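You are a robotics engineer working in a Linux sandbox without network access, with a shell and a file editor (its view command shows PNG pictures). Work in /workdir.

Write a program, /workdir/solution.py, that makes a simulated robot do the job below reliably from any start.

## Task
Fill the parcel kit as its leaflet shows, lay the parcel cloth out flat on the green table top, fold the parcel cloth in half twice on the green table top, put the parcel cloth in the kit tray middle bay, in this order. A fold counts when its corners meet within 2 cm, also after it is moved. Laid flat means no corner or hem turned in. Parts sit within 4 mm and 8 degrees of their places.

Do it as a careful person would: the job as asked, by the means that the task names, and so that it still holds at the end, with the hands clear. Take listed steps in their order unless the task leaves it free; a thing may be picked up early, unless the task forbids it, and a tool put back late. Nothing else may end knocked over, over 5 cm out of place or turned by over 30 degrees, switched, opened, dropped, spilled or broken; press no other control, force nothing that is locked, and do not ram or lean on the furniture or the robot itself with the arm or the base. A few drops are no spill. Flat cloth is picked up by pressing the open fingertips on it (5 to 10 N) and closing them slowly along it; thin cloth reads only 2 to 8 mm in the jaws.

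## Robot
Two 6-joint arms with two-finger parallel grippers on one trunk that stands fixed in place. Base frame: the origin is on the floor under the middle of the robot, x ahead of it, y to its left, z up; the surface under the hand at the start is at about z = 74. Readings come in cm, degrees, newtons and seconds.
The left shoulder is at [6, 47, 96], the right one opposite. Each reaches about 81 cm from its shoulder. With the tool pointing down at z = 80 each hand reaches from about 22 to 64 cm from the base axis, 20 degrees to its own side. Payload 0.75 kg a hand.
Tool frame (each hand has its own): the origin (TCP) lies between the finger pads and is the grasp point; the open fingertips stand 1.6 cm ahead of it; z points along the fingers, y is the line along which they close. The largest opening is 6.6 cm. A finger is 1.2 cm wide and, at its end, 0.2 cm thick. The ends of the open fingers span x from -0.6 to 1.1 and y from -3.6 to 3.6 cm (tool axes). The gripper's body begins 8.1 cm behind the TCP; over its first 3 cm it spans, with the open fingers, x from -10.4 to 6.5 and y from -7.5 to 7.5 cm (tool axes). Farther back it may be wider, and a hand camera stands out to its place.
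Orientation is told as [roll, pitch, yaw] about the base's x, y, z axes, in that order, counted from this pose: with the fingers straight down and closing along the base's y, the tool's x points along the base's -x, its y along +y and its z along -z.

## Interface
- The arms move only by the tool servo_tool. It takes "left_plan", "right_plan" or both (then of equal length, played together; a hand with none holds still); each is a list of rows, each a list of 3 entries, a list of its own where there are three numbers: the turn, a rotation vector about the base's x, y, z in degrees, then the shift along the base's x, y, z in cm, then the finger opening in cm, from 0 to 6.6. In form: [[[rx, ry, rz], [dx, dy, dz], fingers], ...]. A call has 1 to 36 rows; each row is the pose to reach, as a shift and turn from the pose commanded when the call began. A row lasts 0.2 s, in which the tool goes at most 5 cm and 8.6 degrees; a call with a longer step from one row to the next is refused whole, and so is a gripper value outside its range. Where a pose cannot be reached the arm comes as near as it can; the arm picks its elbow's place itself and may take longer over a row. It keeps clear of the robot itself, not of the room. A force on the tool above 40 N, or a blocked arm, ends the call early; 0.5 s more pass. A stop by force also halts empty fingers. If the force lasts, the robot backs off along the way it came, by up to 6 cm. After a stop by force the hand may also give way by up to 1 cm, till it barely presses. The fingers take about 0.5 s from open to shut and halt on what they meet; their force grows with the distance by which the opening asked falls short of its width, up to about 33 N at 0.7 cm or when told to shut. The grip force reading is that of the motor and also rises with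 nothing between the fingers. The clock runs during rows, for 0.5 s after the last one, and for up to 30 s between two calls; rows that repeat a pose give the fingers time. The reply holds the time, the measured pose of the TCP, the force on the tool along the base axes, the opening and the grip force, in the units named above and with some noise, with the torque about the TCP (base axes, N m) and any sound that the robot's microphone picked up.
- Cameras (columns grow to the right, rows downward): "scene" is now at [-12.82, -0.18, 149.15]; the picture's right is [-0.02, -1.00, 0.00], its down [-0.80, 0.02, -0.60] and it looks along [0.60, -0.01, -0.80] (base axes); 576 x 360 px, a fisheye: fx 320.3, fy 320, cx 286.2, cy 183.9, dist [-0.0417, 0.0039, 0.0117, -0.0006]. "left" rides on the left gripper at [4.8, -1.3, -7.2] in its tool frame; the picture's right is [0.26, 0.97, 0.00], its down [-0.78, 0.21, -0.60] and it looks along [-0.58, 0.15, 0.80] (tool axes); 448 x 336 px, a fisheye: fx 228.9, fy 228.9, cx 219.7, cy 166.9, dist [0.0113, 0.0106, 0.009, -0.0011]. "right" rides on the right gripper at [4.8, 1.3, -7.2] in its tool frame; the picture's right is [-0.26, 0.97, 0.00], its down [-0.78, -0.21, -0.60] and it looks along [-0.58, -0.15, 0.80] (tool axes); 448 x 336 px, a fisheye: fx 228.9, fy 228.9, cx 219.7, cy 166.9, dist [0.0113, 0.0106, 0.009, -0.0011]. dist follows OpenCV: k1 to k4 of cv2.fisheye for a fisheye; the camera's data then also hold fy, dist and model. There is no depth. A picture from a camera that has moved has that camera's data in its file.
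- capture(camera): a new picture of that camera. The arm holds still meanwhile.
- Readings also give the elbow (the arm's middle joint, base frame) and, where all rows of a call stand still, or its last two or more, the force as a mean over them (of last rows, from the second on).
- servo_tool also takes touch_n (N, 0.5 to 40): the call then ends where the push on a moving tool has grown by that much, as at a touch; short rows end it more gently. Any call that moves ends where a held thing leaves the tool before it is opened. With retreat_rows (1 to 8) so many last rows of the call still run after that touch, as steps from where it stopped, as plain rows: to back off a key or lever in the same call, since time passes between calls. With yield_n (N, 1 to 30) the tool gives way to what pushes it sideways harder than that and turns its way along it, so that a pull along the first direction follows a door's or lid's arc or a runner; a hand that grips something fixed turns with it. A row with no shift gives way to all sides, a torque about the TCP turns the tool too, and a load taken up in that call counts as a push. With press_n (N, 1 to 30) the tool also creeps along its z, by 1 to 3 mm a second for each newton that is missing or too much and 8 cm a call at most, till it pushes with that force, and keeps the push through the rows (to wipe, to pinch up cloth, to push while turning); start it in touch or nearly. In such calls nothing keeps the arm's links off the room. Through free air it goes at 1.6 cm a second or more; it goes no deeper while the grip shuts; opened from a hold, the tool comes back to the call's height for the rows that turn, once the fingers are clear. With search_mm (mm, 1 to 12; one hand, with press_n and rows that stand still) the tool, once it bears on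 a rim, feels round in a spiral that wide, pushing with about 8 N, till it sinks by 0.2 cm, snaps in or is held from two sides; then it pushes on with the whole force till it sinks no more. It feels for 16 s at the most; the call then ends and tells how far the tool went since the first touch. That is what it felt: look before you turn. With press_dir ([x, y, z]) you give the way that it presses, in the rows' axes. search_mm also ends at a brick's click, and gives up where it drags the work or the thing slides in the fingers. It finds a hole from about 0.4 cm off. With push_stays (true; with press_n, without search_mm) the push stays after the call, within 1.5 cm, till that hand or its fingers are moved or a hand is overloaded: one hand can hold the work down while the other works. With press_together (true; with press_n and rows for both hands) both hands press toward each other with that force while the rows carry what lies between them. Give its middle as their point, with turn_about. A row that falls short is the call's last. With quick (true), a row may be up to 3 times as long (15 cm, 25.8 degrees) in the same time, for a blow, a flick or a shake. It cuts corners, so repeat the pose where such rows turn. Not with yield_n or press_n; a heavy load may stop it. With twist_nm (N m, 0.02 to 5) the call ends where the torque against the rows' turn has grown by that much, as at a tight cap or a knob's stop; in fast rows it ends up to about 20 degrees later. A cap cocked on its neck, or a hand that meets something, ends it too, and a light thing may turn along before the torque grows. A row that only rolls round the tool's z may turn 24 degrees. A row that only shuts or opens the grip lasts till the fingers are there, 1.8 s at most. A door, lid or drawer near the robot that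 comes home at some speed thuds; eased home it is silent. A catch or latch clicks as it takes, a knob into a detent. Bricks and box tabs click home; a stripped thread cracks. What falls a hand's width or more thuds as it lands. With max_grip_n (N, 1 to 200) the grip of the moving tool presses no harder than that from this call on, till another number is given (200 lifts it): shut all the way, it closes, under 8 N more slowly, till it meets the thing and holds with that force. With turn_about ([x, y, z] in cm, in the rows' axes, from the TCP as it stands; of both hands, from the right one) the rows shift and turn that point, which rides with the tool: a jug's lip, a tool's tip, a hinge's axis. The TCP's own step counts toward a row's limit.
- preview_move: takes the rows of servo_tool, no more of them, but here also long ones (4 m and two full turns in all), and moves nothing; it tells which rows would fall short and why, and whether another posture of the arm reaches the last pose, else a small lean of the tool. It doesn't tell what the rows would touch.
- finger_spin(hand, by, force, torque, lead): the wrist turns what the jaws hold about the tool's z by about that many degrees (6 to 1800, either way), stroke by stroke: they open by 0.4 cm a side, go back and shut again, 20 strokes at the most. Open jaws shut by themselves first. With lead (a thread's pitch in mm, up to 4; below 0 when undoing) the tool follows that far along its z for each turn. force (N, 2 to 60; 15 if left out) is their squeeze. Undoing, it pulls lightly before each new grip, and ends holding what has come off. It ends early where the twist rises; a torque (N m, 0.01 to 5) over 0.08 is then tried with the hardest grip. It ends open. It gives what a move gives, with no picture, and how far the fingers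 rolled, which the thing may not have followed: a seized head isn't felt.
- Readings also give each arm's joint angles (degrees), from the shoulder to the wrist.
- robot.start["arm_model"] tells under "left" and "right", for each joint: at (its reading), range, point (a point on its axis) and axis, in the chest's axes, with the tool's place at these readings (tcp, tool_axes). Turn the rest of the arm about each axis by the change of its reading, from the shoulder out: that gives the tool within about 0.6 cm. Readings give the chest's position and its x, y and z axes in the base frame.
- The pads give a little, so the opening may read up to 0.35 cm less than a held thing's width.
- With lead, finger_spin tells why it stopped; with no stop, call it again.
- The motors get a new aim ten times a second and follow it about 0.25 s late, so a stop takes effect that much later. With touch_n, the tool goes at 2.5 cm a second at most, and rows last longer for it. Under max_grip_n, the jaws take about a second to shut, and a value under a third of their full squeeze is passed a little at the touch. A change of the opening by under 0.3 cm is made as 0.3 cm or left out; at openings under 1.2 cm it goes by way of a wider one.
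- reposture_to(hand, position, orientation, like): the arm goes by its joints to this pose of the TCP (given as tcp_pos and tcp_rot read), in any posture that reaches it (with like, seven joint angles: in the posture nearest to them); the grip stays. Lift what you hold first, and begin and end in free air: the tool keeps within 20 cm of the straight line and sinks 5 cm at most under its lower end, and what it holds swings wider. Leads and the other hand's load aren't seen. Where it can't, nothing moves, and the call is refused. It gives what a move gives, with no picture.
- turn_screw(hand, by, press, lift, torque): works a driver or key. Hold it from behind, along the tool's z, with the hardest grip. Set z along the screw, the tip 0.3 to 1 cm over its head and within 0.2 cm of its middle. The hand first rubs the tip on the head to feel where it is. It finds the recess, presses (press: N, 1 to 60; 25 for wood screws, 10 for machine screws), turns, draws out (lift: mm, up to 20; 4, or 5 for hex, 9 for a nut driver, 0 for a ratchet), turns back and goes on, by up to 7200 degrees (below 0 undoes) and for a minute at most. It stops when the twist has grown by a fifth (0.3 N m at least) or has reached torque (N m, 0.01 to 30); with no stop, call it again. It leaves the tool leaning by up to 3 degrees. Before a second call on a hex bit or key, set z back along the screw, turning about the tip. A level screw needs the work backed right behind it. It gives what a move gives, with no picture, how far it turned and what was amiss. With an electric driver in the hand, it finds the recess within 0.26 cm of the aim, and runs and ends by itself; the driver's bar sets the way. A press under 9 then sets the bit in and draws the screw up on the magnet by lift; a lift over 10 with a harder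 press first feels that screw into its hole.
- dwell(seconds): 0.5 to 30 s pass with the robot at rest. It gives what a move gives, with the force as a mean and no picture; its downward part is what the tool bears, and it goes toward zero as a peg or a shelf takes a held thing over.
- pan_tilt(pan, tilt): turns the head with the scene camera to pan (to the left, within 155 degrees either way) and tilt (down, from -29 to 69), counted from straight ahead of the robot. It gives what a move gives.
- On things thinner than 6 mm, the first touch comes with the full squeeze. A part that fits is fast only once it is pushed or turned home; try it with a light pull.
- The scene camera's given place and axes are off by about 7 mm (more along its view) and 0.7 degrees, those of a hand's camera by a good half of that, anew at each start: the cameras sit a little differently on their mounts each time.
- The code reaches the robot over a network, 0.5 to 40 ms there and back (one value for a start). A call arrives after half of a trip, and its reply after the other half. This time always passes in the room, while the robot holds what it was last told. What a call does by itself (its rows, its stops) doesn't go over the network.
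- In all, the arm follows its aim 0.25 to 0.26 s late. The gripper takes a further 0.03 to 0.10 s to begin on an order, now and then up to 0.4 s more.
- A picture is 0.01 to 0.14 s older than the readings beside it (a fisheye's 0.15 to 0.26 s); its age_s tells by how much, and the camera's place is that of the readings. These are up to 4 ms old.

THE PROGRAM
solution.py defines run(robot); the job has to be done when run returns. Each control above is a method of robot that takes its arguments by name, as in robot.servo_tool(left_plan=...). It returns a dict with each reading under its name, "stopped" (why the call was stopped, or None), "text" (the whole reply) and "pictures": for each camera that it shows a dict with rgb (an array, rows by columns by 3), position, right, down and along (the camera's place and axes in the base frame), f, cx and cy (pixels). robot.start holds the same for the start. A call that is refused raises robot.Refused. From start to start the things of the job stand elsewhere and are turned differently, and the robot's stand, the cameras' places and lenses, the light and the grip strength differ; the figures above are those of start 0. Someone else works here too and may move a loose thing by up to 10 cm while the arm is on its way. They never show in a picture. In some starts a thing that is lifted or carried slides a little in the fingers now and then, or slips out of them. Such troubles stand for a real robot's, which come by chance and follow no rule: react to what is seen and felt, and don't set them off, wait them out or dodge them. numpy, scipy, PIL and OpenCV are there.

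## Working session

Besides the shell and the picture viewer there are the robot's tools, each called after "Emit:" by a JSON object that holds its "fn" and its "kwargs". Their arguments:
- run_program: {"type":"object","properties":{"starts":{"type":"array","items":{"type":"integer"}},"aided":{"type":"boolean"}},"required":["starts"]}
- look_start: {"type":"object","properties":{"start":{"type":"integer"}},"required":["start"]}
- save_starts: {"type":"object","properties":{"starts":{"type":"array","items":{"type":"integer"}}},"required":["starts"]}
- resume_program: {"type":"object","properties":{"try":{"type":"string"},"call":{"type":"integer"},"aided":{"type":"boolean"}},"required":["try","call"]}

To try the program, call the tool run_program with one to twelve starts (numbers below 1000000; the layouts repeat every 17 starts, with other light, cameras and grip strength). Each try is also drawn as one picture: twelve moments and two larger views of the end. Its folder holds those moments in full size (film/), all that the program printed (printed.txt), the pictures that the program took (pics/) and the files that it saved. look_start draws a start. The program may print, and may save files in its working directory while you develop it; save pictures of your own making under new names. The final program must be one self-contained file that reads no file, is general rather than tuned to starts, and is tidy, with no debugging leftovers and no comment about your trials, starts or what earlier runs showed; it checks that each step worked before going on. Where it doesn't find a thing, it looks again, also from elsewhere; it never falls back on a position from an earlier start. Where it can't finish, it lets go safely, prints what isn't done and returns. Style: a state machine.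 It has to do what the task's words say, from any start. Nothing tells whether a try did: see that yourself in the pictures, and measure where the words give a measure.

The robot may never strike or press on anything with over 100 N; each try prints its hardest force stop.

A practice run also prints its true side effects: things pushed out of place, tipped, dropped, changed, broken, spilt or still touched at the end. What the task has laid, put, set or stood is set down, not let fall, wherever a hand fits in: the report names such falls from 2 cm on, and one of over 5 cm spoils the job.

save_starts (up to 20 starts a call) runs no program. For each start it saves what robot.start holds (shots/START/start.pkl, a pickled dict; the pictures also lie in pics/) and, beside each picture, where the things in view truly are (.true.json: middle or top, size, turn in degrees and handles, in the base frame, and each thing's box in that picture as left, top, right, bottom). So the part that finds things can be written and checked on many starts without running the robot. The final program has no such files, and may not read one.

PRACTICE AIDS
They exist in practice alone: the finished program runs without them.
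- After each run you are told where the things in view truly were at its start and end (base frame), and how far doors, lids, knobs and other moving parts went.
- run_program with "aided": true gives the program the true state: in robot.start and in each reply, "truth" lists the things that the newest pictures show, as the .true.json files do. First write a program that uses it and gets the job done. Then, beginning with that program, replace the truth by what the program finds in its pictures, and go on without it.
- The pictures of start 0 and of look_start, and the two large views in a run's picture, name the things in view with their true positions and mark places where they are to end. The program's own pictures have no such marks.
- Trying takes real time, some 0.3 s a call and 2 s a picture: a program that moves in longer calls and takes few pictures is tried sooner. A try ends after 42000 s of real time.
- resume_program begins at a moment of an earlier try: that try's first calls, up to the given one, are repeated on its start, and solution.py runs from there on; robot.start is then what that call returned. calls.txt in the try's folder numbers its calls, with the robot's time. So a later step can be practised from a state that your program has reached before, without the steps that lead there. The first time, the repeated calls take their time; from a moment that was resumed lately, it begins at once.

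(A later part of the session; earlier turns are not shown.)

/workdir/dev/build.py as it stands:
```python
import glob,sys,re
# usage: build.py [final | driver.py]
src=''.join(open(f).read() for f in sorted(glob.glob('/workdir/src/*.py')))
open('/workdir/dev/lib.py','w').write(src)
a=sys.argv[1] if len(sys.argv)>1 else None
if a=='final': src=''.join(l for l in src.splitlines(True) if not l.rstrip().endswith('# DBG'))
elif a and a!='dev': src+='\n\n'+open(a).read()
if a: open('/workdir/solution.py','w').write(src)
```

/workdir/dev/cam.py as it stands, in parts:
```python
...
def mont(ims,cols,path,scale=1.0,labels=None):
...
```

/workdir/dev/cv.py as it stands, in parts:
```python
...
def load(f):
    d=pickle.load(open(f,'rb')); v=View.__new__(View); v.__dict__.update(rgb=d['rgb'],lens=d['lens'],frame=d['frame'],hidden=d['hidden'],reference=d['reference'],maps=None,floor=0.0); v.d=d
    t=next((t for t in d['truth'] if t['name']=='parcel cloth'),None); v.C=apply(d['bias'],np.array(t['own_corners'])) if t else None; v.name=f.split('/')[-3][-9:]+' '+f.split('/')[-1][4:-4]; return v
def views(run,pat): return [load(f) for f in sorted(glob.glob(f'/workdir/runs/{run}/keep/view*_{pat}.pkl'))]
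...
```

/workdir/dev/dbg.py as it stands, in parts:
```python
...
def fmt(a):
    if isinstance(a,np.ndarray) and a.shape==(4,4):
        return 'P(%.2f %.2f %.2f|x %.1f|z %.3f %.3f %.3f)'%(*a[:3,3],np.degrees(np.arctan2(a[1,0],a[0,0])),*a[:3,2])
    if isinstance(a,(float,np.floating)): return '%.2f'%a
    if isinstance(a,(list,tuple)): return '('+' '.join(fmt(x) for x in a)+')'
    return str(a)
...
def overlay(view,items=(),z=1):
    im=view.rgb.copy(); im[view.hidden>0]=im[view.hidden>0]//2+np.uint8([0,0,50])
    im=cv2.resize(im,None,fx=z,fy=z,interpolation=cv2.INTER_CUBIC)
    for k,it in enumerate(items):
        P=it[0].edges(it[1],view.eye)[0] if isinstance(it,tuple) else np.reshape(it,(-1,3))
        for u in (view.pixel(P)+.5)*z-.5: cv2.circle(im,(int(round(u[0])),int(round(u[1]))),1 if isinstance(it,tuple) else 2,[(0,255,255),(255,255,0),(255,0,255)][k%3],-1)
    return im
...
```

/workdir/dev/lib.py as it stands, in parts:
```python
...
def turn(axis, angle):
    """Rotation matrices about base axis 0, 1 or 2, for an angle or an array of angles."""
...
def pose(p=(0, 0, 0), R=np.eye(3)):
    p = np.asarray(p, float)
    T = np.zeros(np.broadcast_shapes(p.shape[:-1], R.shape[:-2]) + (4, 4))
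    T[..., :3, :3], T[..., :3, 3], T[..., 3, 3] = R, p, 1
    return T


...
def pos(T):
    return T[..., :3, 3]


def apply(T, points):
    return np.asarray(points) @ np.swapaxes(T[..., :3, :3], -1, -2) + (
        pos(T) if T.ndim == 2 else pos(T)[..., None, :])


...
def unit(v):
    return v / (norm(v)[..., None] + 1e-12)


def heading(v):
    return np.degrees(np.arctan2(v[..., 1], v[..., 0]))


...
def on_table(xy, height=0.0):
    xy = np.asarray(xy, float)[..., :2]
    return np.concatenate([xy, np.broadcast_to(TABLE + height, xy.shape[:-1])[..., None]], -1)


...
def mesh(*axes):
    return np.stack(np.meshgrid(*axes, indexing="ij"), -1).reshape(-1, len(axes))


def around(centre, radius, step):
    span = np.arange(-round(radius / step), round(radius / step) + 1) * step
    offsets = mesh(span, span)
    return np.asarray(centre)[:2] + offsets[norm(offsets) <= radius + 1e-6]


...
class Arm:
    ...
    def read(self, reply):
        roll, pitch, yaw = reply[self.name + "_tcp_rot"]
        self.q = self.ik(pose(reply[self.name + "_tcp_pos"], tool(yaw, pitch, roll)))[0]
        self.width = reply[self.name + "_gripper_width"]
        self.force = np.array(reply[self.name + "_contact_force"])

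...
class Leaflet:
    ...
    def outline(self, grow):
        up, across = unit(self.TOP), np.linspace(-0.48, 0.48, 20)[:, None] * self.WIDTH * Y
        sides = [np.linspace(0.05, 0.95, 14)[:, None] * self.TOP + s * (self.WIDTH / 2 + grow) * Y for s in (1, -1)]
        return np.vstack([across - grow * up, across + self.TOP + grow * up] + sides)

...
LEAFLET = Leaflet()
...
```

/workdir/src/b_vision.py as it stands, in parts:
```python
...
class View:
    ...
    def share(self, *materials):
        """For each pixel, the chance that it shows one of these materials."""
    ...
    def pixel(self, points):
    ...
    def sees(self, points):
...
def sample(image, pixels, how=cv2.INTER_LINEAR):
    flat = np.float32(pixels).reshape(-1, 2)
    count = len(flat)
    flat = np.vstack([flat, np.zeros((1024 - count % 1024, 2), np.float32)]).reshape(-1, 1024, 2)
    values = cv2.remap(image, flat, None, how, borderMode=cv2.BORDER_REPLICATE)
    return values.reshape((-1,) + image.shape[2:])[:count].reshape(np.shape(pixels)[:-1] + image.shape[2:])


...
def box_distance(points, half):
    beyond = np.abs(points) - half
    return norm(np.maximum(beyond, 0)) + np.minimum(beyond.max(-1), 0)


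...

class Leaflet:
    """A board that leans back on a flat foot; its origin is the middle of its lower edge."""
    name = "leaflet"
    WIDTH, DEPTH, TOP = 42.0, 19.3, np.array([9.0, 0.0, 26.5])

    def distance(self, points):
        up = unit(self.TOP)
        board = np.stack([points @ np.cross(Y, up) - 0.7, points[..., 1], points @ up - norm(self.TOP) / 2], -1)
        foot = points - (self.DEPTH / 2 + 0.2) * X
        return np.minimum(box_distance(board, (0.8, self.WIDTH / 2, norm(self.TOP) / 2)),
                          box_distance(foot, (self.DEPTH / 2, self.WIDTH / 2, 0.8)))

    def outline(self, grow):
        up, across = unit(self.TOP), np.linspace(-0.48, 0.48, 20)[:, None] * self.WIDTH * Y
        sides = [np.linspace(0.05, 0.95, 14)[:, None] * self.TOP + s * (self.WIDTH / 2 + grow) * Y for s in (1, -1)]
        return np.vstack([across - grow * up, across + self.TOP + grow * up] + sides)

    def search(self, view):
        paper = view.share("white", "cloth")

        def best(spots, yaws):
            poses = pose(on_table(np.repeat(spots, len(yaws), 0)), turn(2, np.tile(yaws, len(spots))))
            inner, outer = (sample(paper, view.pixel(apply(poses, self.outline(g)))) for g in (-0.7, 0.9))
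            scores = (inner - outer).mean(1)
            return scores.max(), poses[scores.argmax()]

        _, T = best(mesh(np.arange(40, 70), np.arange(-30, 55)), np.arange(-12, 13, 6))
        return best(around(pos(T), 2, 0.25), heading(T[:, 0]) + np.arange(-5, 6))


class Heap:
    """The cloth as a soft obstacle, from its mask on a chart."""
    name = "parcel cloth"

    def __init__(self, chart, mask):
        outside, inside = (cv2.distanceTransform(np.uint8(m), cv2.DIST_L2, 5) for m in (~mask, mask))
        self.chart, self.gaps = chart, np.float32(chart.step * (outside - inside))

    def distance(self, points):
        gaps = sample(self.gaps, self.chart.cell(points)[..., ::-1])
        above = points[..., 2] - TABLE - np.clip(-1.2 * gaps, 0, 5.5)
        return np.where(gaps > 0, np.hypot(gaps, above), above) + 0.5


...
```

View /workdir/pics/a.png

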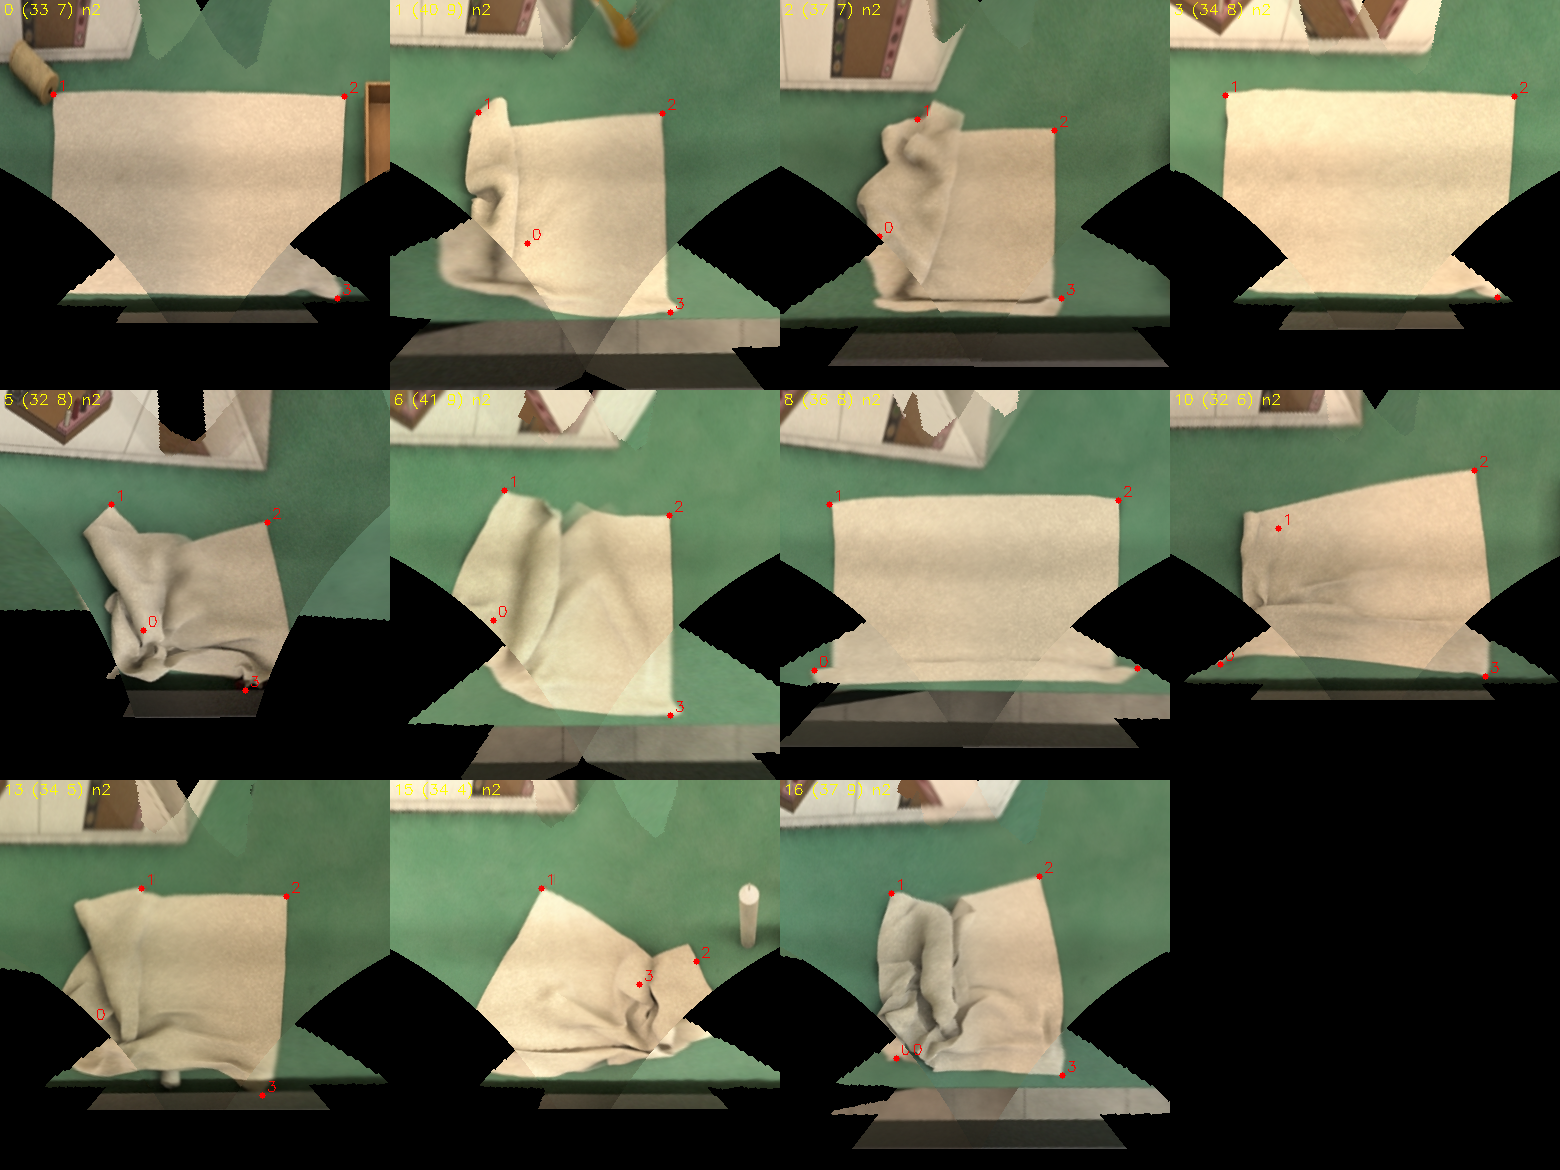

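```bash
cd /workdir && grep -h -E 'TRIAL|RESULT' runs/013_start0/log.txt | sed -e 's/z,F,tilt.*shut/ shut/' | cut -c1-260; grep -h -E 'SHOT (before1|f1-)' runs/01[123]_start*/log.txt | grep -v -E 'above|hang|over' | cut -c1-250
```

```text
[87 213] TRIAL f1-pinch0 {'open': 5.5, 'x': 44, 'y': 4.5}  shut (0.56 0.23) LIFTED (0.26 0.23) moved ((2.80 1.00 -0.20) (-2.90 0.20 0.00) (-2.70 0.10 0.00) (1.70 -0.40 -0.70)) 16:20:24
[96 224] RESULT f1 d01 1.4 d32 2.0 d03 41.5 d12 41.3 max 42.4 outline ((31.90 26.00) (46.20 24.90) (44.30 -16.20) (30.70 -15.50)) top 76.70 open 0.52
[104 241] TRIAL t0 {'open': 6.4}  shut (0.40 0.99) LIFTED (0.36 0.96) moved ((4.00 0.10 -0.10) (3.20 0.10 -0.20) (1.20 0.50 0.10) (2.30 0.30 0.30)) 16:23:15
[116 268] TRIAL t1 {'open': 6.4, 'F': 14}  shut (0.56 0.69) LIFTED (0.36 0.46) moved ((3.20 0.20 0.20) (3.60 0.60 0.00) (1.80 -0.40 -0.20) (3.50 -0.50 0.00)) 16:28:08
[128 294] TRIAL t2 {'open': 4.5, 'twice': 1}  shut (0.79 0.89) LIFTED (0.23 0.23) moved ((1.90 0.20 -0.10) (0.40 0.60 0.30) (0.70 0.10 0.10) (2.10 -0.70 -0.20)) 16:35:40
[135 307] TRIAL t2b {'open': 4.5, 'twice': 1}  shut (0.36 0.89) LIFTED (0.36 0.36) moved ((1.50 -0.20 0.20) (1.80 0.20 0.00) (1.70 -0.70 -0.20) (1.80 0.00 0.00)) 16:38:04
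[146 330] TRIAL t3 {'open': 5, 'across': 4, 'F': 9}  shut (0.30) LIFTED (0.30) moved ((2.40 0.90 2.60) (1.90 1.50 1.50) (0.60 1.80 0.00) (0.50 2.40 0.00)) 16:42:01
[160 366] TRIAL t4 {'open': 5, 'across': 2.5}  shut (0.26 0.26) LIFTED (0.26 0.26) moved ((-1.50 -0.40 -0.10) (-1.50 -1.50 0.10) (-1.90 1.50 0.00) (-2.00 0.80 0.20)) 16:47:27
[174 400] TRIAL t5 {'open': 6.4, 'F': 3}  shut (0.13 0.40) LIFTED (0.13 0.23) moved ((-1.50 -3.40 0.30) (-0.70 -1.60 -0.10) (-1.70 4.10 -0.40) (-1.70 2.60 -0.10)) 16:52:11
[187 422] TRIAL t6 {'open': 6.4, 'grip': 6}  shut (0.82 0.89) LIFTED (0.26 0.33) moved ((-1.20 -4.40 0.00) (-1.20 -3.50 -0.10) (-0.70 3.00 0.70) (-1.20 4.90 0.50)) 16:58:18
[199 454] TRIAL t7 {'open': 6.4, 'pitch': -25, 'inset': 0.9}  shut (0.66 0.33) LIFTED (0.30 0.33) moved ((-2.60 -5.30 0.00) (-1.10 -2.60 0.10) (-3.50 5.90 0.60) (-4.00 4.50 -0.10)) 17:06:01
[78 196] SHOT before1 ((19.10 27.70 74.80) (47.90 27.30 74.10) (47.50 -14.40 74.10) (18.50 -12.60 74.80)) open 0.98 top 75.30 d01 28.8 d32 29.1 d03 40.3 d12 41.7 w 6.53 6.57 tips
[90 213] SHOT f1-missed ((20.70 28.20 74.80) (46.50 27.40 74.10) (47.20 -14.20 74.10) (18.10 -12.90 74.30)) open 0.95 top 76.50 d01 25.8 d32 29.1 d03 41.2 d12 41.7 w 3.04 3.00 tips [33.2 26.2 82.5] [ 33.1 -12.4  82.3]
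[98 227] SHOT f1-pinched ((22.10 28.40 74.70) (45.00 26.90 74.10) (44.50 -14.80 74.10) (19.90 -13.00 74.10)) open 0.83 top 78.30 d01 23.0 d32 24.7 d03 41.5 d12 41.7 w 0.23 0.23 tips [33.4 26.1 75.6] [ 33.1 -12.1  75.5]
[107 244] SHOT f1-free ((34.00 28.80 74.90) (35.50 27.90 74.40) (34.50 -13.30 74.50) (32.80 -12.50 74.10)) open 0.51 top 76.30 d01 1.8 d32 1.9 d03 41.3 d12 41.2 w 2.01 2.05 tips [45.9 27.1 81.6] [ 46.4 -11.1  81.8]
[110 246] SHOT f1-done ((34.00 28.80 74.90) (35.50 27.90 74.40) (34.50 -13.30 74.50) (32.80 -12.50 74.10)) open 0.51 top 76.30 d01 1.8 d32 1.9 d03 41.3 d12 41.2 w 6.57 6.53 tips [40.  25.7 93.9] [40.3 -9.9 93.2]
[111 246] SHOT f1-done ((34.00 28.80 74.90) (35.50 27.90 74.40) (34.50 -13.30 74.50) (32.80 -12.50 74.10)) open 0.51 top 76.30 d01 1.8 d32 1.9 d03 41.3 d12 41.2 w 6.57 6.53 tips
[91 240] SHOT before1 ((19.90 28.40 74.50) (48.30 27.70 74.10) (48.20 -13.80 74.10) (19.10 -11.60 74.10)) open 0.97 top 75.40 d01 28.4 d32 29.2 d03 40.0 d12 41.5 w 6.58 6.58 tips
[78 196] SHOT before1 ((19.10 27.70 74.80) (47.90 27.30 74.10) (47.50 -14.40 74.10) (18.50 -12.60 74.80)) open 0.98 top 75.30 d01 28.8 d32 29.1 d03 40.3 d12 41.7 w 6.53 6.57 tips
[87 213] SHOT f1-pinch0 ((21.90 28.70 74.60) (45.00 27.40 74.10) (44.80 -14.40 74.10) (20.20 -13.00 74.10)) open 0.84 top 77.60 d01 23.2 d32 24.7 d03 41.8 d12 41.8 w 0.26 0.23 tips [33.5 26.1 76. ] [ 33.1 -11.9  75.9]
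[96 224] SHOT f1-free ((31.90 26.00 74.80) (32.70 24.90 74.50) (32.50 -16.40 74.50) (30.70 -15.50 74.10)) open 0.52 top 76.70 d01 1.4 d32 2.0 d03 41.5 d12 41.3 w 2.05 2.01 tips [44.1 23.6 81.7] [ 44.  -14.8  81.5]
```

```bash
cd /workdir
cat src/e_find.py
```

```text
# ---------------------------------------------------------------- finding things

class Finder:
    """Keeps the places of the things up to date."""

    SIGHTS = ((0, 20, 0, 32), (-85, 10, 0, 27), (-45, 35, 22, 30), (0, -12, 0, 26),
              (45, 35, -22, 30), (90, 10, 0, 27), (140, 5, 0, 28))
    LOOKOUTS = ((26, 0), (26, 22), (26, -22), (48, -14), (48, 10), (28, 45), (60, -10), (45, 40), (55, -40), (30, -60))
    LOW, HIGH = np.array([18.5, -80.0]), np.array([75.0, 66.0])

    def __init__(self, rig):
        self.rig = rig
        self.tray, self.black, self.pink, self.leaflet = map(Thing, (TRAY, BLACK, PINK, LEAFLET))
        self.parts = [Thing(shape) for shape in (REEL, REEL, BOTTLE, BOTTLE, CANDLE, CANDLE, WAX, WAX, SEAL)]
        self.cloth = Thing(None)
        rig.things = [self.tray, self.black, self.pink, self.leaflet, self.cloth] + self.parts
        self.scene = self.trace = None
        self.front = 22.0

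    def loose(self, things):
        return [t for t in things if not t.placed and all(t is not arm.load for arm in self.rig.arms)]

    def lose(self, thing):
        self.trace, thing.T = thing.middle, None

    def overview(self):
        """Looks over the table with the head's camera and notes what has been moved."""
        self.scene = self.rig.picture()
        score, T = LEAFLET.search(self.scene)
        if self.leaflet.T is None or (score > 0.36 and norm(pos(T) - pos(self.leaflet.T)) > 1.5):
            self.leaflet.T = T
        self.find_heap()
        for thing in self.loose([self.tray, self.black, self.pink]):
            fit = self.find_slab(thing, self.scene, 12)
            if fit and (thing.T is None or norm(pos(fit.T) - pos(thing.T)) > 1.5):
                self.lay(thing, fit.T)
        return self.scene

    def find_heap(self):
        chart = Chart(self.LOW - 4, self.HIGH + 4, 0.5)
        values, seen = chart.draw(self.scene, self.scene.share("cloth", "white", "tinted"), TABLE + 1)
        local = apply(inv(self.leaflet.T), on_table(chart.xy))
        seen &= (local[..., 0] < -1) | (np.abs(local[..., 1]) > LEAFLET.WIDTH / 2 + 1.5)
        mask = largest(cv2.morphologyEx(np.uint8(seen & (values > 0.4)), cv2.MORPH_OPEN, np.ones((5, 5))), 5)
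        if mask.sum() * chart.step ** 2 > 120:
            self.cloth.shape, self.cloth.T = Heap(chart, mask), np.eye(4)

    def find_front(self, views):
        """Notes where the table top begins."""
        chart = Chart((17.9, -40), (26, 40), 0.25)
        drawn = [chart.draw(view, view.share("table"), TABLE) for view in views if view.arm]
        green, seen = (sum(values * seen for values, seen in drawn).sum(1), sum(seen for _, seen in drawn).sum(1))
        rows = np.flatnonzero(green > 0.35 * seen + 10)
        if len(rows):
            self.front = chart.xy[rows[0], 0, 0]
        log('front', self.front, (green / (seen + 1)).round(1))  # DBG

    # ------------------------------------------------------------ the tray and the blocks

    def lay(self, thing, T):
        """Notes the level place of the tray or a block; what sits in it goes along."""
        top = thing.shape.top + 0.4 * (thing is not self.tray and TRAY.beside(self.tray.T, pos(T)) < 0)
        before, thing.T = thing.T, pose([*pos(T)[:2], top], turn(2, heading(T[:, 0])))
        if thing is self.tray and before is not None:
            for other in self.rig.things:
                if other.placed:
                    other.T = thing.T @ inv(before) @ other.T

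    def find_slab(self, thing, view, radius, slack=(0.7, 0.7, 3, 1.5, 1.5, 0.7), reaches=(5, 3, 2, 2), least=None):
        """The best fit near the last known place, or anywhere if there is none."""
        shape, T = thing.shape, thing.T
        if T is None:
            starts = shape.search([view], self.LOW, self.HIGH, shape.top, np.arange(-90, 90, 4))
        else:
            turns = np.arange(-3, 4) * min(1.0 * radius, 6) + heading(T[:, 0])
            starts = [T] + shape.search([view], pos(T) - radius, pos(T) + radius, T[2, 3], turns, 2)
        fit = max((Fit([view], shape, start, slack, reaches) for start in starts), key=lambda f: f.count)
        log('slab', shape.name, fit.count, fit.quality, fit.T)  # DBG
        least = least or (0.5 if view.arm else 0.25 if shape is TRAY else 0.6)
        return fit if fit.quality > least and fit.count > 100 * min(least, 0.5) else None

    def calibrate(self):
        """Looks at the tray and the blocks from many sides, and fits the arms' errors to what is seen."""
        rig, calibration = self.rig, self.rig.calibration
        marks = (self.tray, self.black, self.pink)
        calibration.forget()
        views = [self.scene]

        def note(view):
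            for thing in marks:
                if not view.arm or (view.sees(apply(thing.T, thing.shape.lines[:, :3])).mean() > 0.4
                                    and norm(pos(thing.T) - view.eye) < 70):
                    fit = self.find_slab(thing, view, 4, (4, 4, 4, 1.5, 1.5, 1.5), (10, 7, 4, 3, 2)) if view.arm \
                        else self.find_slab(thing, view, 2)
                    if fit:
                        calibration.add(view, thing.shape, fit)

        def sight(goals):
            goals = {arm: goal for arm, goal in goals.items() if goal is not None}
            rig.go_all(goals)
            for arm in goals:
                views.append(rig.picture(arm))
                note(views[-1])
            calibration.solve()
            for thing in marks:
                thing.T = calibration.marks.get(thing.shape, thing.T)

        note(self.scene)
        for k, (yaw, pitch, roll, distance) in enumerate(self.SIGHTS):
            goals = {}
            for arm in rig.arms:
                near = sorted(marks, key=lambda t: norm(pos(t.T) - arm.shoulder))
                target = pos(near[k % 2 if near[0] is not self.tray else 0].T)
                facing = heading(target - arm.shoulder) + arm.sign * yaw
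                goals[arm] = rig.viewpoint(arm, target, distance, facing + np.array([0, -15, 15]),
                                           (pitch, pitch - 12, pitch + 12), (arm.sign * roll,))
            sight(goals)
        for arm, thing in ((rig.right, min(marks[1:], key=lambda t: t.T[1, 3])), (rig.left, self.tray)):
            rig.park(rig.other(arm))
            for side in (-20, 20):
                facing = heading(pos(thing.T) - arm.shoulder) + side
                poses = (rig.viewpoint(arm, pos(thing.T), distance, facing + np.array([0, -10, 10]), (pitch,))
                         for distance in range(28, 65, 4) for pitch in (-20, -32, -44))
                sight({arm: next((T for T in poses if T is not None), None)})
        log('calibration', calibration.errors[:24].reshape(2, 12), calibration.errors[24:], calibration.misfit.round(1))  # DBG
        log('marks', *[t.T for t in marks])  # DBG
        for arm in rig.arms:
            misfits = [m for m, s in zip(calibration.misfit, calibration.sightings) if s[0].arm is arm]
            if len(misfits) < 6 or np.percentile(misfits, 80) > 8:
                raise Retry(f"the {arm.name} camera's sightings do not agree")
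        calibration.forget()
        self.find_front(views)
        return views

    # ------------------------------------------------------------ the small parts

    def free(self, spots, gap, ignore=()):
        points = on_table(spots, 1.0)
        free = ((spots > self.LOW) & (spots < self.HIGH)).all(1)
        for thing in self.loose([self.black, self.pink] + self.parts) + [self.leaflet]:
            if thing.T is not None and thing not in ignore:
                free &= thing.distance(points) > gap
        return free

    def vacant(self, outlines, thing):
        """Which of these outlines lie on the table, clear of everything but the thing itself."""
        others = [t for t in self.rig.things if t.T is not None and t is not thing]
        room = np.min([t.distance(on_table(outlines, 1.0)) for t in others] + [TRAY.beside(self.tray.T, outlines)], 0)
        return ((room > 1.5) & (outlines[..., 0] > self.front)).all(-1)

    def candidates(self, thing, views, spots, postures):
        spots = spots[self.free(spots, 0.5, [thing])]
        outside = TRAY.beside(self.tray.T, spots) > 0.3
        middle_bay = (np.abs(apply(inv(self.tray.T), on_table(spots))[:, :2]) < (12, 9)).all(1)
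        found = [entry for lying in postures for entry in thing.shape.search(views, spots[outside | middle_bay & lying], lying)]
        return sorted(found, key=lambda entry: -entry[0])

    def refine(self, thing, views, T):
        """Fits a part that rests on the table or in the tray."""
        shape = thing.shape
        if shape.sides == 4 and T[2, 2] > 0.9 and thing.T is not None and thing.standing:
            T = pose(pos(T), thing.T[:3, :3])
        if TRAY.beside(self.tray.T, apply(T, shape.length / 2 * Z)) < 0:
            T = shifted(T, 0.4 * Z)
        spin = 5 if T[2, 2] < 0.9 or shape.sides == 4 else 0.01
        middle = pose(apply(T, shape.length / 2 * Z))
        thing.T = Fit(views, shape, T, (0.01, 0.01, spin, 0.3, 0.3, 0.01), (6, 4, 2), middle).T

    def survey(self, views, postures=None):
        """Seeks the parts whose places are not known; tells whether all are known now."""
        spots = mesh(*(np.arange(a, b, 0.45) for a, b in zip(self.LOW, self.HIGH)))
        missing = [t for t in self.loose(self.parts) if t.T is None]
        found = []
        for thing in {t.shape: t for t in missing}.values():
            found += [(score, T, thing.shape) for score, T in
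                      self.candidates(thing, views, spots, postures or (thing.shape is WAX,))]
        log('survey', [(s.name, round(float(score), 2), pos(T)[:2].round(1).tolist()) for score, T, s in found])  # DBG
        for score, T, shape in sorted(found, key=lambda entry: -entry[0]):
            thing = next((t for t in missing if t.shape is shape and t.T is None), None)
            if thing and score > 0.42 and self.free(apply(T, shape.length / 2 * Z)[None, :2], 0.5)[0]:
                self.refine(thing, [view for view in views if view.arm] or views, T)
        return all(t.T is not None for t in missing)

    def look_around(self, views, postures=None, near=None):
        """Looks from more and more places until every loose part is found."""
        rig = self.rig
        lookouts = ([near[:2]] if near is not None else []) + list(self.LOOKOUTS)
        for spot in lookouts:
            if self.survey(views, postures):
                return True
            arm = min(rig.arms, key=lambda a: norm(a.shoulder[:2] - spot))
            goal = rig.viewpoint(arm, on_table(spot), 30)
            if goal is not None:
                rig.park(rig.other(arm))
                rig.go(arm, goal)
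                views = views[-19:] + [rig.picture(arm)]
        return self.survey(views, (False, True))

    def track(self, thing, views, fit=True):
        """Finds a loose part again, near its last place or some way off; tells whether it did."""
        shape, lying = thing.shape, not thing.standing
        here = shape.rate(views, thing.T[None])[0]
        found = self.candidates(thing, views, around(thing.middle, 1.2, 0.2), (lying,)) if fit else []
        if not fit and here > 0.3:
            return True
        if not found or found[0][0] < 0.5:
            wide = self.candidates(thing, views, around(thing.middle, 13, 0.35), (False, True))
            found = [entry for entry in wide if entry[0] > max(0.5, here + 0.3)] or found
        log('track', shape.name, here, [(round(float(s), 2), pos(T)[:2].round(1).tolist(), T[2, 2].round()) for s, T in found])  # DBG
        if not found or found[0][0] < 0.33:
            return False
        self.refine(thing, views, found[0][1])
        return True

    def refresh(self, view):
        """Follows the loose parts that this view shows not to be at their places any more."""
        for thing in self.loose(self.parts):
            if thing.T is not None:
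                value, weight = thing.shape.score(view, pos(thing.T)[None], thing.T[None, :3, 2])
                if weight[0] > 0.6 and value[0] < 0.1:
                    self.track(thing, [view], fit=False)


def largest(mask, closing):
    """The largest patch of a mask, without holes."""
    mask = cv2.morphologyEx(np.uint8(mask), cv2.MORPH_CLOSE, np.ones((closing, closing)))
    outlines = cv2.findContours(mask, cv2.RETR_EXTERNAL, cv2.CHAIN_APPROX_NONE)[0]
    filled = np.zeros_like(mask)
    if outlines:
        cv2.drawContours(filled, [max(outlines, key=cv2.contourArea)], 0, 1, -1)
    return filled > 0
```

```bash
cd /workdir/dev && grep -h -E '\] (leaflet|front) ' ../runs/010_start*/log.txt | cut -c1-150; python3 - <<'E'
import json
for s in range(17):
    th=json.load(open(f'/workdir/shots/{s}/pics/000_scene.true.json'))['things']
    l=[t for t in th if 'leaflet' in t['name']][0]; tr=[t for t in th if t['name']=='kit tray']; c=[t for t in th if t['name']=='parcel cloth'][0]
    print(s,'leaflet base x %.1f'%(l['centre'][0]-9.65),'right end y %.1f'%(l['centre'][1]-21),'yaw',l['yaw']+90,'tray',tr and tr[0]['centre'][:2],'cloth',c['centre'][:2])
E
cat > t17.py <<'E'
from cv import *
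ims=[]
for s in (0,3,5,8):
    for v in views(f'010_start{s}','heap')[1:4]:
        T=v.d['leaflet']; ims.append(cv2.resize(dbg.overlay(v,[apply(T,LEAFLET.outline(0))]),(500,340)))
mont(ims,3,'/workdir/pics/a.png',1.0)
E
python3 t17.py
```

```text
[36 65] front 17.90 [0.7 0.7 0.7 0.7 0.7 0.7 0.6 0.6 0.5 0.5 0.5 0.5 0.5 0.5 0.5 0.6 0.6 0.6 0.6 0.6 0.6 0.6 0.6 0.6 0.6 0.6 0.6 0.5 0.5 0.5 0.5 0.5 0
[35 66] front 21.40 [0.  0.  0.  0.  0.  0.  0.  0.  0.  0.  0.  0.  0.  0.1 0.5 0.9 1.  1.  1.  1.  1.  0.9 0.9 0.9 0.9 0.9 0.8 0.8 0.7 0.6 0.6 0.6 0
[35 66] front 20.90 [0.  0.  0.  0.  0.  0.  0.  0.  0.  0.  0.1 0.3 0.5 0.7 0.8 0.9 0.9 0.9 0.9 0.9 0.9 0.9 0.9 0.9 0.9 0.9 0.9 0.9 0.9 0.9 0.8 0.8 0
0 leaflet base x 52.6 right end y 16.2 yaw 1.0 tray [34.0, -33.0] cloth [46.1, 7.1]Traceback (most recent call last):
  File "<stdin>", line 4, in <module>
IndexError: list index out of range
```

```bash
cd /workdir/dev && python3 - <<'E'
import json
for s in range(17):
    th=json.load(open(f'/workdir/shots/{s}/pics/000_scene.true.json'))['things']
    l=[t for t in th if 'leaflet' in t['name']]; tr=[t for t in th if t['name']=='kit tray']; c=[t for t in th if t['name']=='parcel cloth']
    print(s,l and 'base x %.1f end y %.1f yaw %.0f'%(l[0]['centre'][0]-9.65,l[0]['centre'][1]-21,l[0]['yaw']+90),'tray',tr and tr[0]['centre'][:2],'cloth',c and c[0]['centre'][:2])
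E
grep -h -E 'leaflet P' ../runs/010_start*/log.txt | cut -c1-150
```

```text
0 base x 52.6 end y 16.2 yaw 1 tray [34.0, -33.0] cloth [46.1, 7.1]
1 [] tray [39.0, -43.0] cloth [49.8, -8.8]
2 base x 51.9 end y 11.9 yaw -1 tray [34.0, -38.0] cloth [47.6, -1.3]
3 base x 54.1 end y -0.5 yaw 0 tray [34.0, -48.0] cloth [48.1, -9.7]
4 base x 59.1 end y -6.6 yaw -2 tray [39.0, -53.0] cloth [53.4, -18.7]
5 base x 49.5 end y -2.5 yaw -4 tray [34.0, -48.0] cloth [46.9, -6.4]
6 [] tray [39.0, -43.0] cloth [49.4, -9.0]
7 [] tray [34.0, -38.0] cloth [48.6, -4.1]
8 base x 55.1 end y 6.3 yaw -6 tray [39.0, -43.0] cloth [52.0, -4.2]
9 base x 57.3 end y 2.3 yaw 4 tray [39.0, -43.0] cloth [48.9, -4.5]
10 base x 54.9 end y 7.2 yaw 1 tray [34.0, -38.0] cloth [46.1, -1.8]
11 base x 53.0 end y 7.1 yaw -6 tray [34.0, -43.0] cloth [46.1, -7.1]
12 base x 59.4 end y 10.0 yaw -1 tray [39.0, -43.0] cloth [54.6, -5.9]
13 base x 53.1 end y 5.8 yaw -1 tray [34.0, -48.0] cloth [49.3, -12.6]
14 base x 58.1 end y 3.4 yaw -1 tray [39.0, -43.0] cloth [45.9, -5.6]
15 [] tray [34.0, -48.0] cloth [43.3, -11.6]
16 base x 58.9 end y 5.5 yaw 3 tray [39.0, -43.0] cloth [50.7, -5.8]
```

View /workdir/pics/a.png

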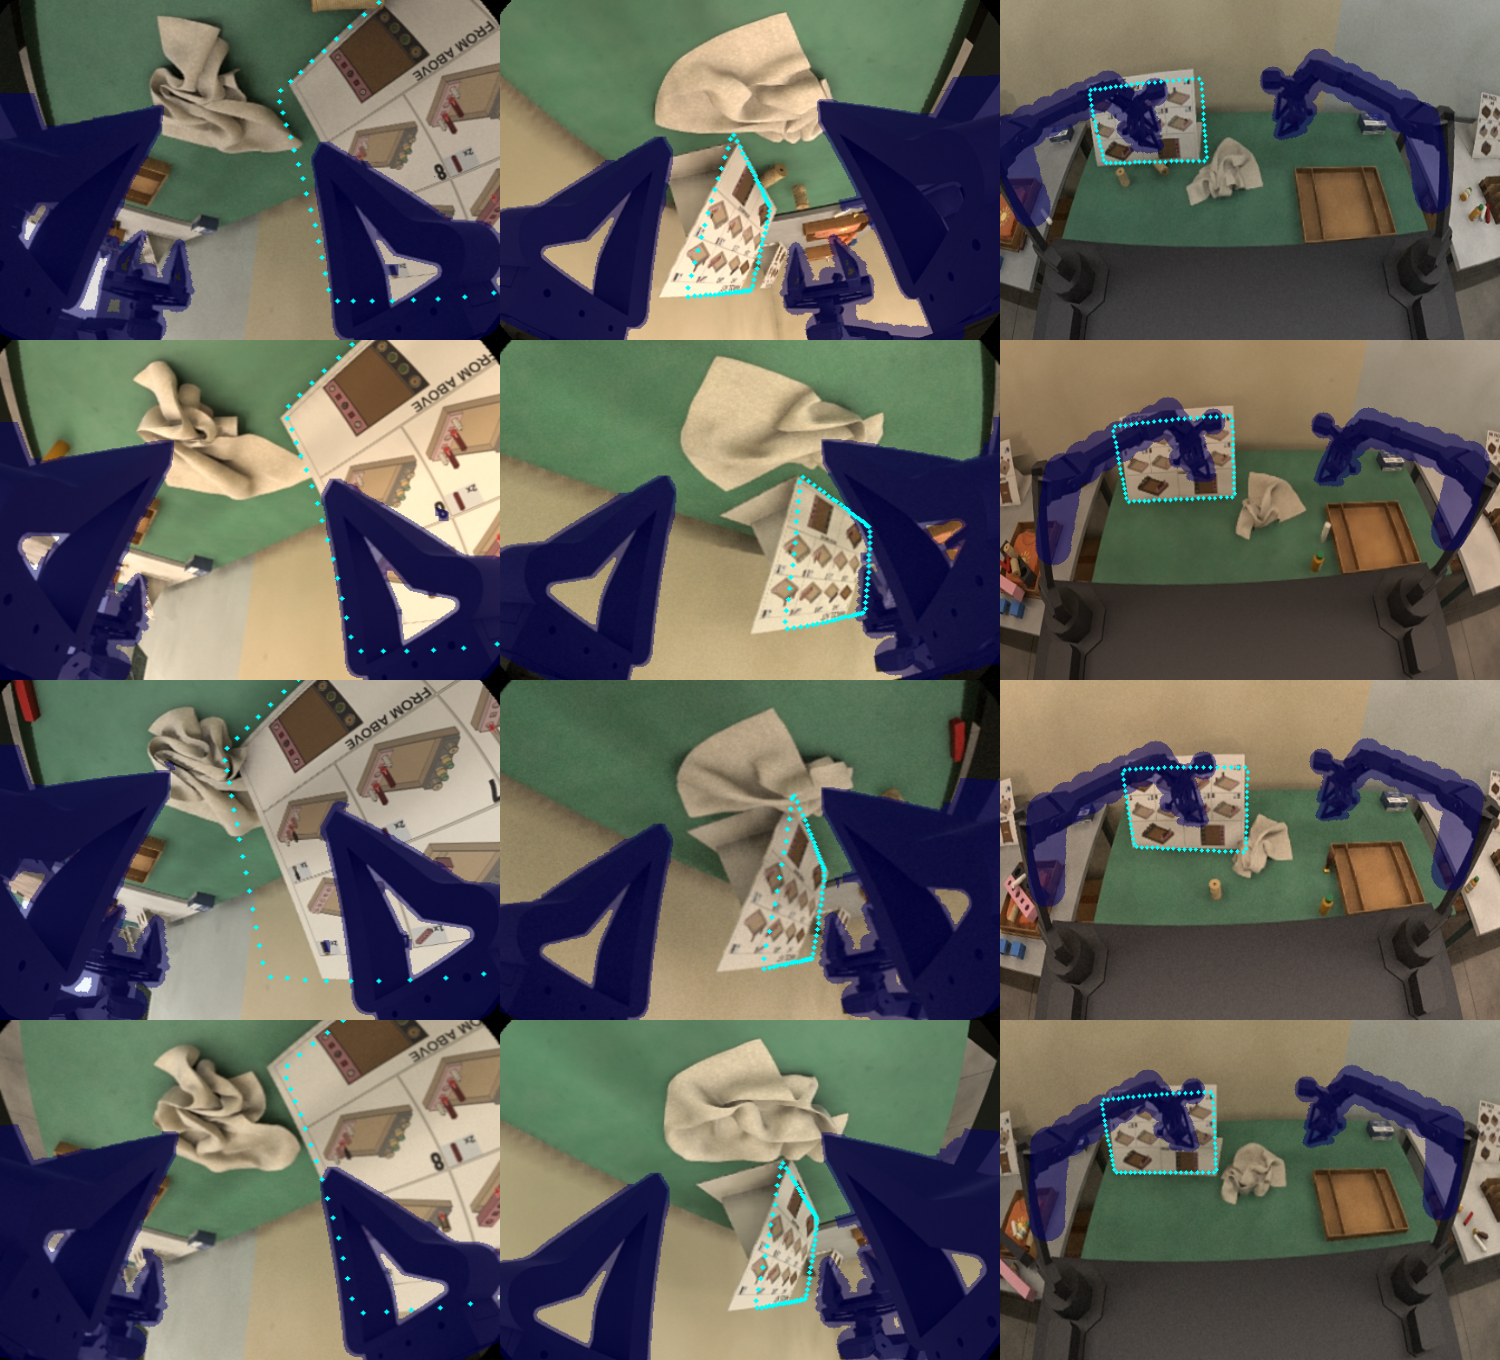

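```bash
cd /workdir && python3 - <<'E'
import re
s=open('src/b_vision.py').read()
a=s.index('class Leaflet:'); b=s.index('class Heap:')
s=s[:a]+'''class Leaflet:
    """A board that leans back on a prop; its origin is the middle of its lower edge."""
    name = "leaflet"
    WIDTH, DEPTH, TOP = 42.0, 19.3, np.array([13.2, 0.0, 26.5])

    def distance(self, points):
        return np.max([points @ np.cross(unit(self.TOP), Y), points[..., 0] - self.DEPTH,
                       box_distance(points[..., 1:], (self.WIDTH / 2, self.TOP[2]))], 0)

    def corners(self, T):
        """Those of the board and those of the prop."""
        sides = np.array([[[0, s * self.WIDTH / 2, 0]] for s in (1, -1)])
        return [apply(T, (sides + ends).reshape(-1, 3))
                for ends in ([0 * X, self.TOP], [0 * X, 0.7 * self.TOP, self.DEPTH * X])]

    def outline(self, grow):
        up, across = unit(self.TOP), np.linspace(-0.48, 0.48, 30)[:, None] * self.WIDTH * Y
        sides = [np.linspace(0.05, 0.95, 14)[:, None] * self.TOP + s * (self.WIDTH / 2 + grow) * Y for s in (1, -1)]
        return np.vstack([across - grow * up, across[::2] + self.TOP + grow * up] + sides)

    def search(self, views):
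        """The likeliest pose, and its score: paper inside the outline, and none outside."""
        def best(spots, yaws, grow):
            poses = pose(on_table(np.repeat(spots, len(yaws), 0)), turn(2, np.tile(yaws, len(spots))))
            inner, outer = (apply(poses, self.outline(g)) for g in (-grow, grow))
            steps = counts = 0
            for view in views:
                paper, seen = view.share("white", "cloth", "tinted"), view.sees(inner)
                steps += ((sample(paper, view.pixel(inner)) - sample(paper, view.pixel(outer))) * seen).sum(1)
                counts += seen.sum(1)
            scores = steps / (counts + 20)
            return scores.max(), poses[scores.argmax()]

        _, T = best(mesh(np.arange(40, 70, 1.5), np.arange(-10, 55, 1.5)), np.arange(-12, 13, 4), 1.0)
        _, T = best(around(pos(T), 2, 0.4), heading(T[:, 0]) + np.arange(-4, 5), 0.6)
        return best(around(pos(T), 0.6, 0.15), heading(T[:, 0]) + np.arange(-3, 4) / 3, 0.35)


'''+s[b:]
open('src/b_vision.py','w').write(s)
s=open('src/e_find.py').read()
s=s.replace("LEAFLET.search(self.scene)","LEAFLET.search([self.scene])")
open('src/e_find.py','w').write(s)
E
python3 dev/build.py; cd dev; cat > t17.py <<'E'
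from cv import *
import json,time
ims=[]
for s in (0,1,2,3,4,5,6,8,10,13,15,16):
    vs=views(f'010_start{s}','heap')
    l=[t for t in json.load(open(f'/workdir/shots/{s}/pics/000_scene.true.json'))['things'] if 'leaflet' in t['name']]
    Tt=l and vs[0].d['bias']@pose(on_table(l[0]['centre']),turn(2,l[0]['yaw']+90))@pose((-9.65,0,0))
    t=time.process_time(); a,T1=LEAFLET.search(vs[:1]); t=time.process_time()-t; b,T=LEAFLET.search(vs[:3]); print(s,'%.2f %.2f %.1fs'%(a,b,t),dbg.fmt(T1)[:28],dbg.fmt(T)[:28],dbg.fmt(Tt)[:28])
    if s in (0,5):
        for v in vs[:3]: ims.append(cv2.resize(dbg.overlay(v,[apply(T,LEAFLET.outline(0)),LEAFLET.corners(T)[1]]),(500,340)))
mont(ims,3,'/workdir/pics/a.png',1.0)
E
python3 t17.py
```

```text
0 0.33 0.34 0.3s P(52.00 37.60 74.00|x 2.0|z  P(51.85 37.30 74.00|x 2.3|z  P(51.93 37.43 74.00|x 1.5|z 
1 0.33 0.31 0.2s P(61.25 32.45 74.00|x -1.7|z P(61.25 32.15 74.00|x -1.3|z ()
2 0.34 0.37 0.2s P(52.00 33.10 74.00|x -0.7|z P(52.15 33.55 74.00|x -0.7|z P(52.23 33.52 74.00|x -0.5|z
3 0.42 0.41 0.2s P(54.30 20.40 74.00|x -0.3|z P(54.30 20.15 74.00|x -0.3|z P(54.09 20.30 74.00|x -0.3|z
4 0.42 0.40 0.2s P(59.10 14.95 74.00|x -1.3|z P(59.10 14.95 74.00|x -1.3|z P(58.92 15.03 74.00|x -1.7|z
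5 0.38 0.29 0.2s P(49.65 19.05 74.00|x -3.7|z P(49.55 19.05 74.00|x -3.0|z P(49.55 19.12 74.00|x -3.8|z
6 0.34 0.36 0.2s P(61.55 25.75 74.00|x -0.3|z P(61.25 25.50 74.00|x -0.3|z ()
8 0.33 0.31 0.2s P(55.65 27.35 74.00|x -6.7|z P(55.40 27.50 74.00|x -6.3|z P(55.34 27.72 74.00|x -6.7|z
10 0.37 0.43 0.2s P(54.85 27.75 74.00|x 1.3|z  P(54.75 28.05 74.00|x 1.3|z  P(54.56 28.27 74.00|x 1.1|z 
13 0.36 0.35 0.2s P(52.95 27.55 74.00|x 0.0|z  P(53.00 27.55 74.00|x 0.3|z  P(52.61 27.76 74.00|x 0.0|z 
15 0.35 0.39 0.3s P(57.20 26.35 74.00|x 0.3|z  P(57.15 26.70 74.00|x 0.3|z  ()
16 0.38 0.42 0.3s P(59.10 25.85 74.00|x 2.7|z  P(59.10 26.00 74.00|x 3.0|z  P(59.04 26.17 74.00|x 3.1|z 
```

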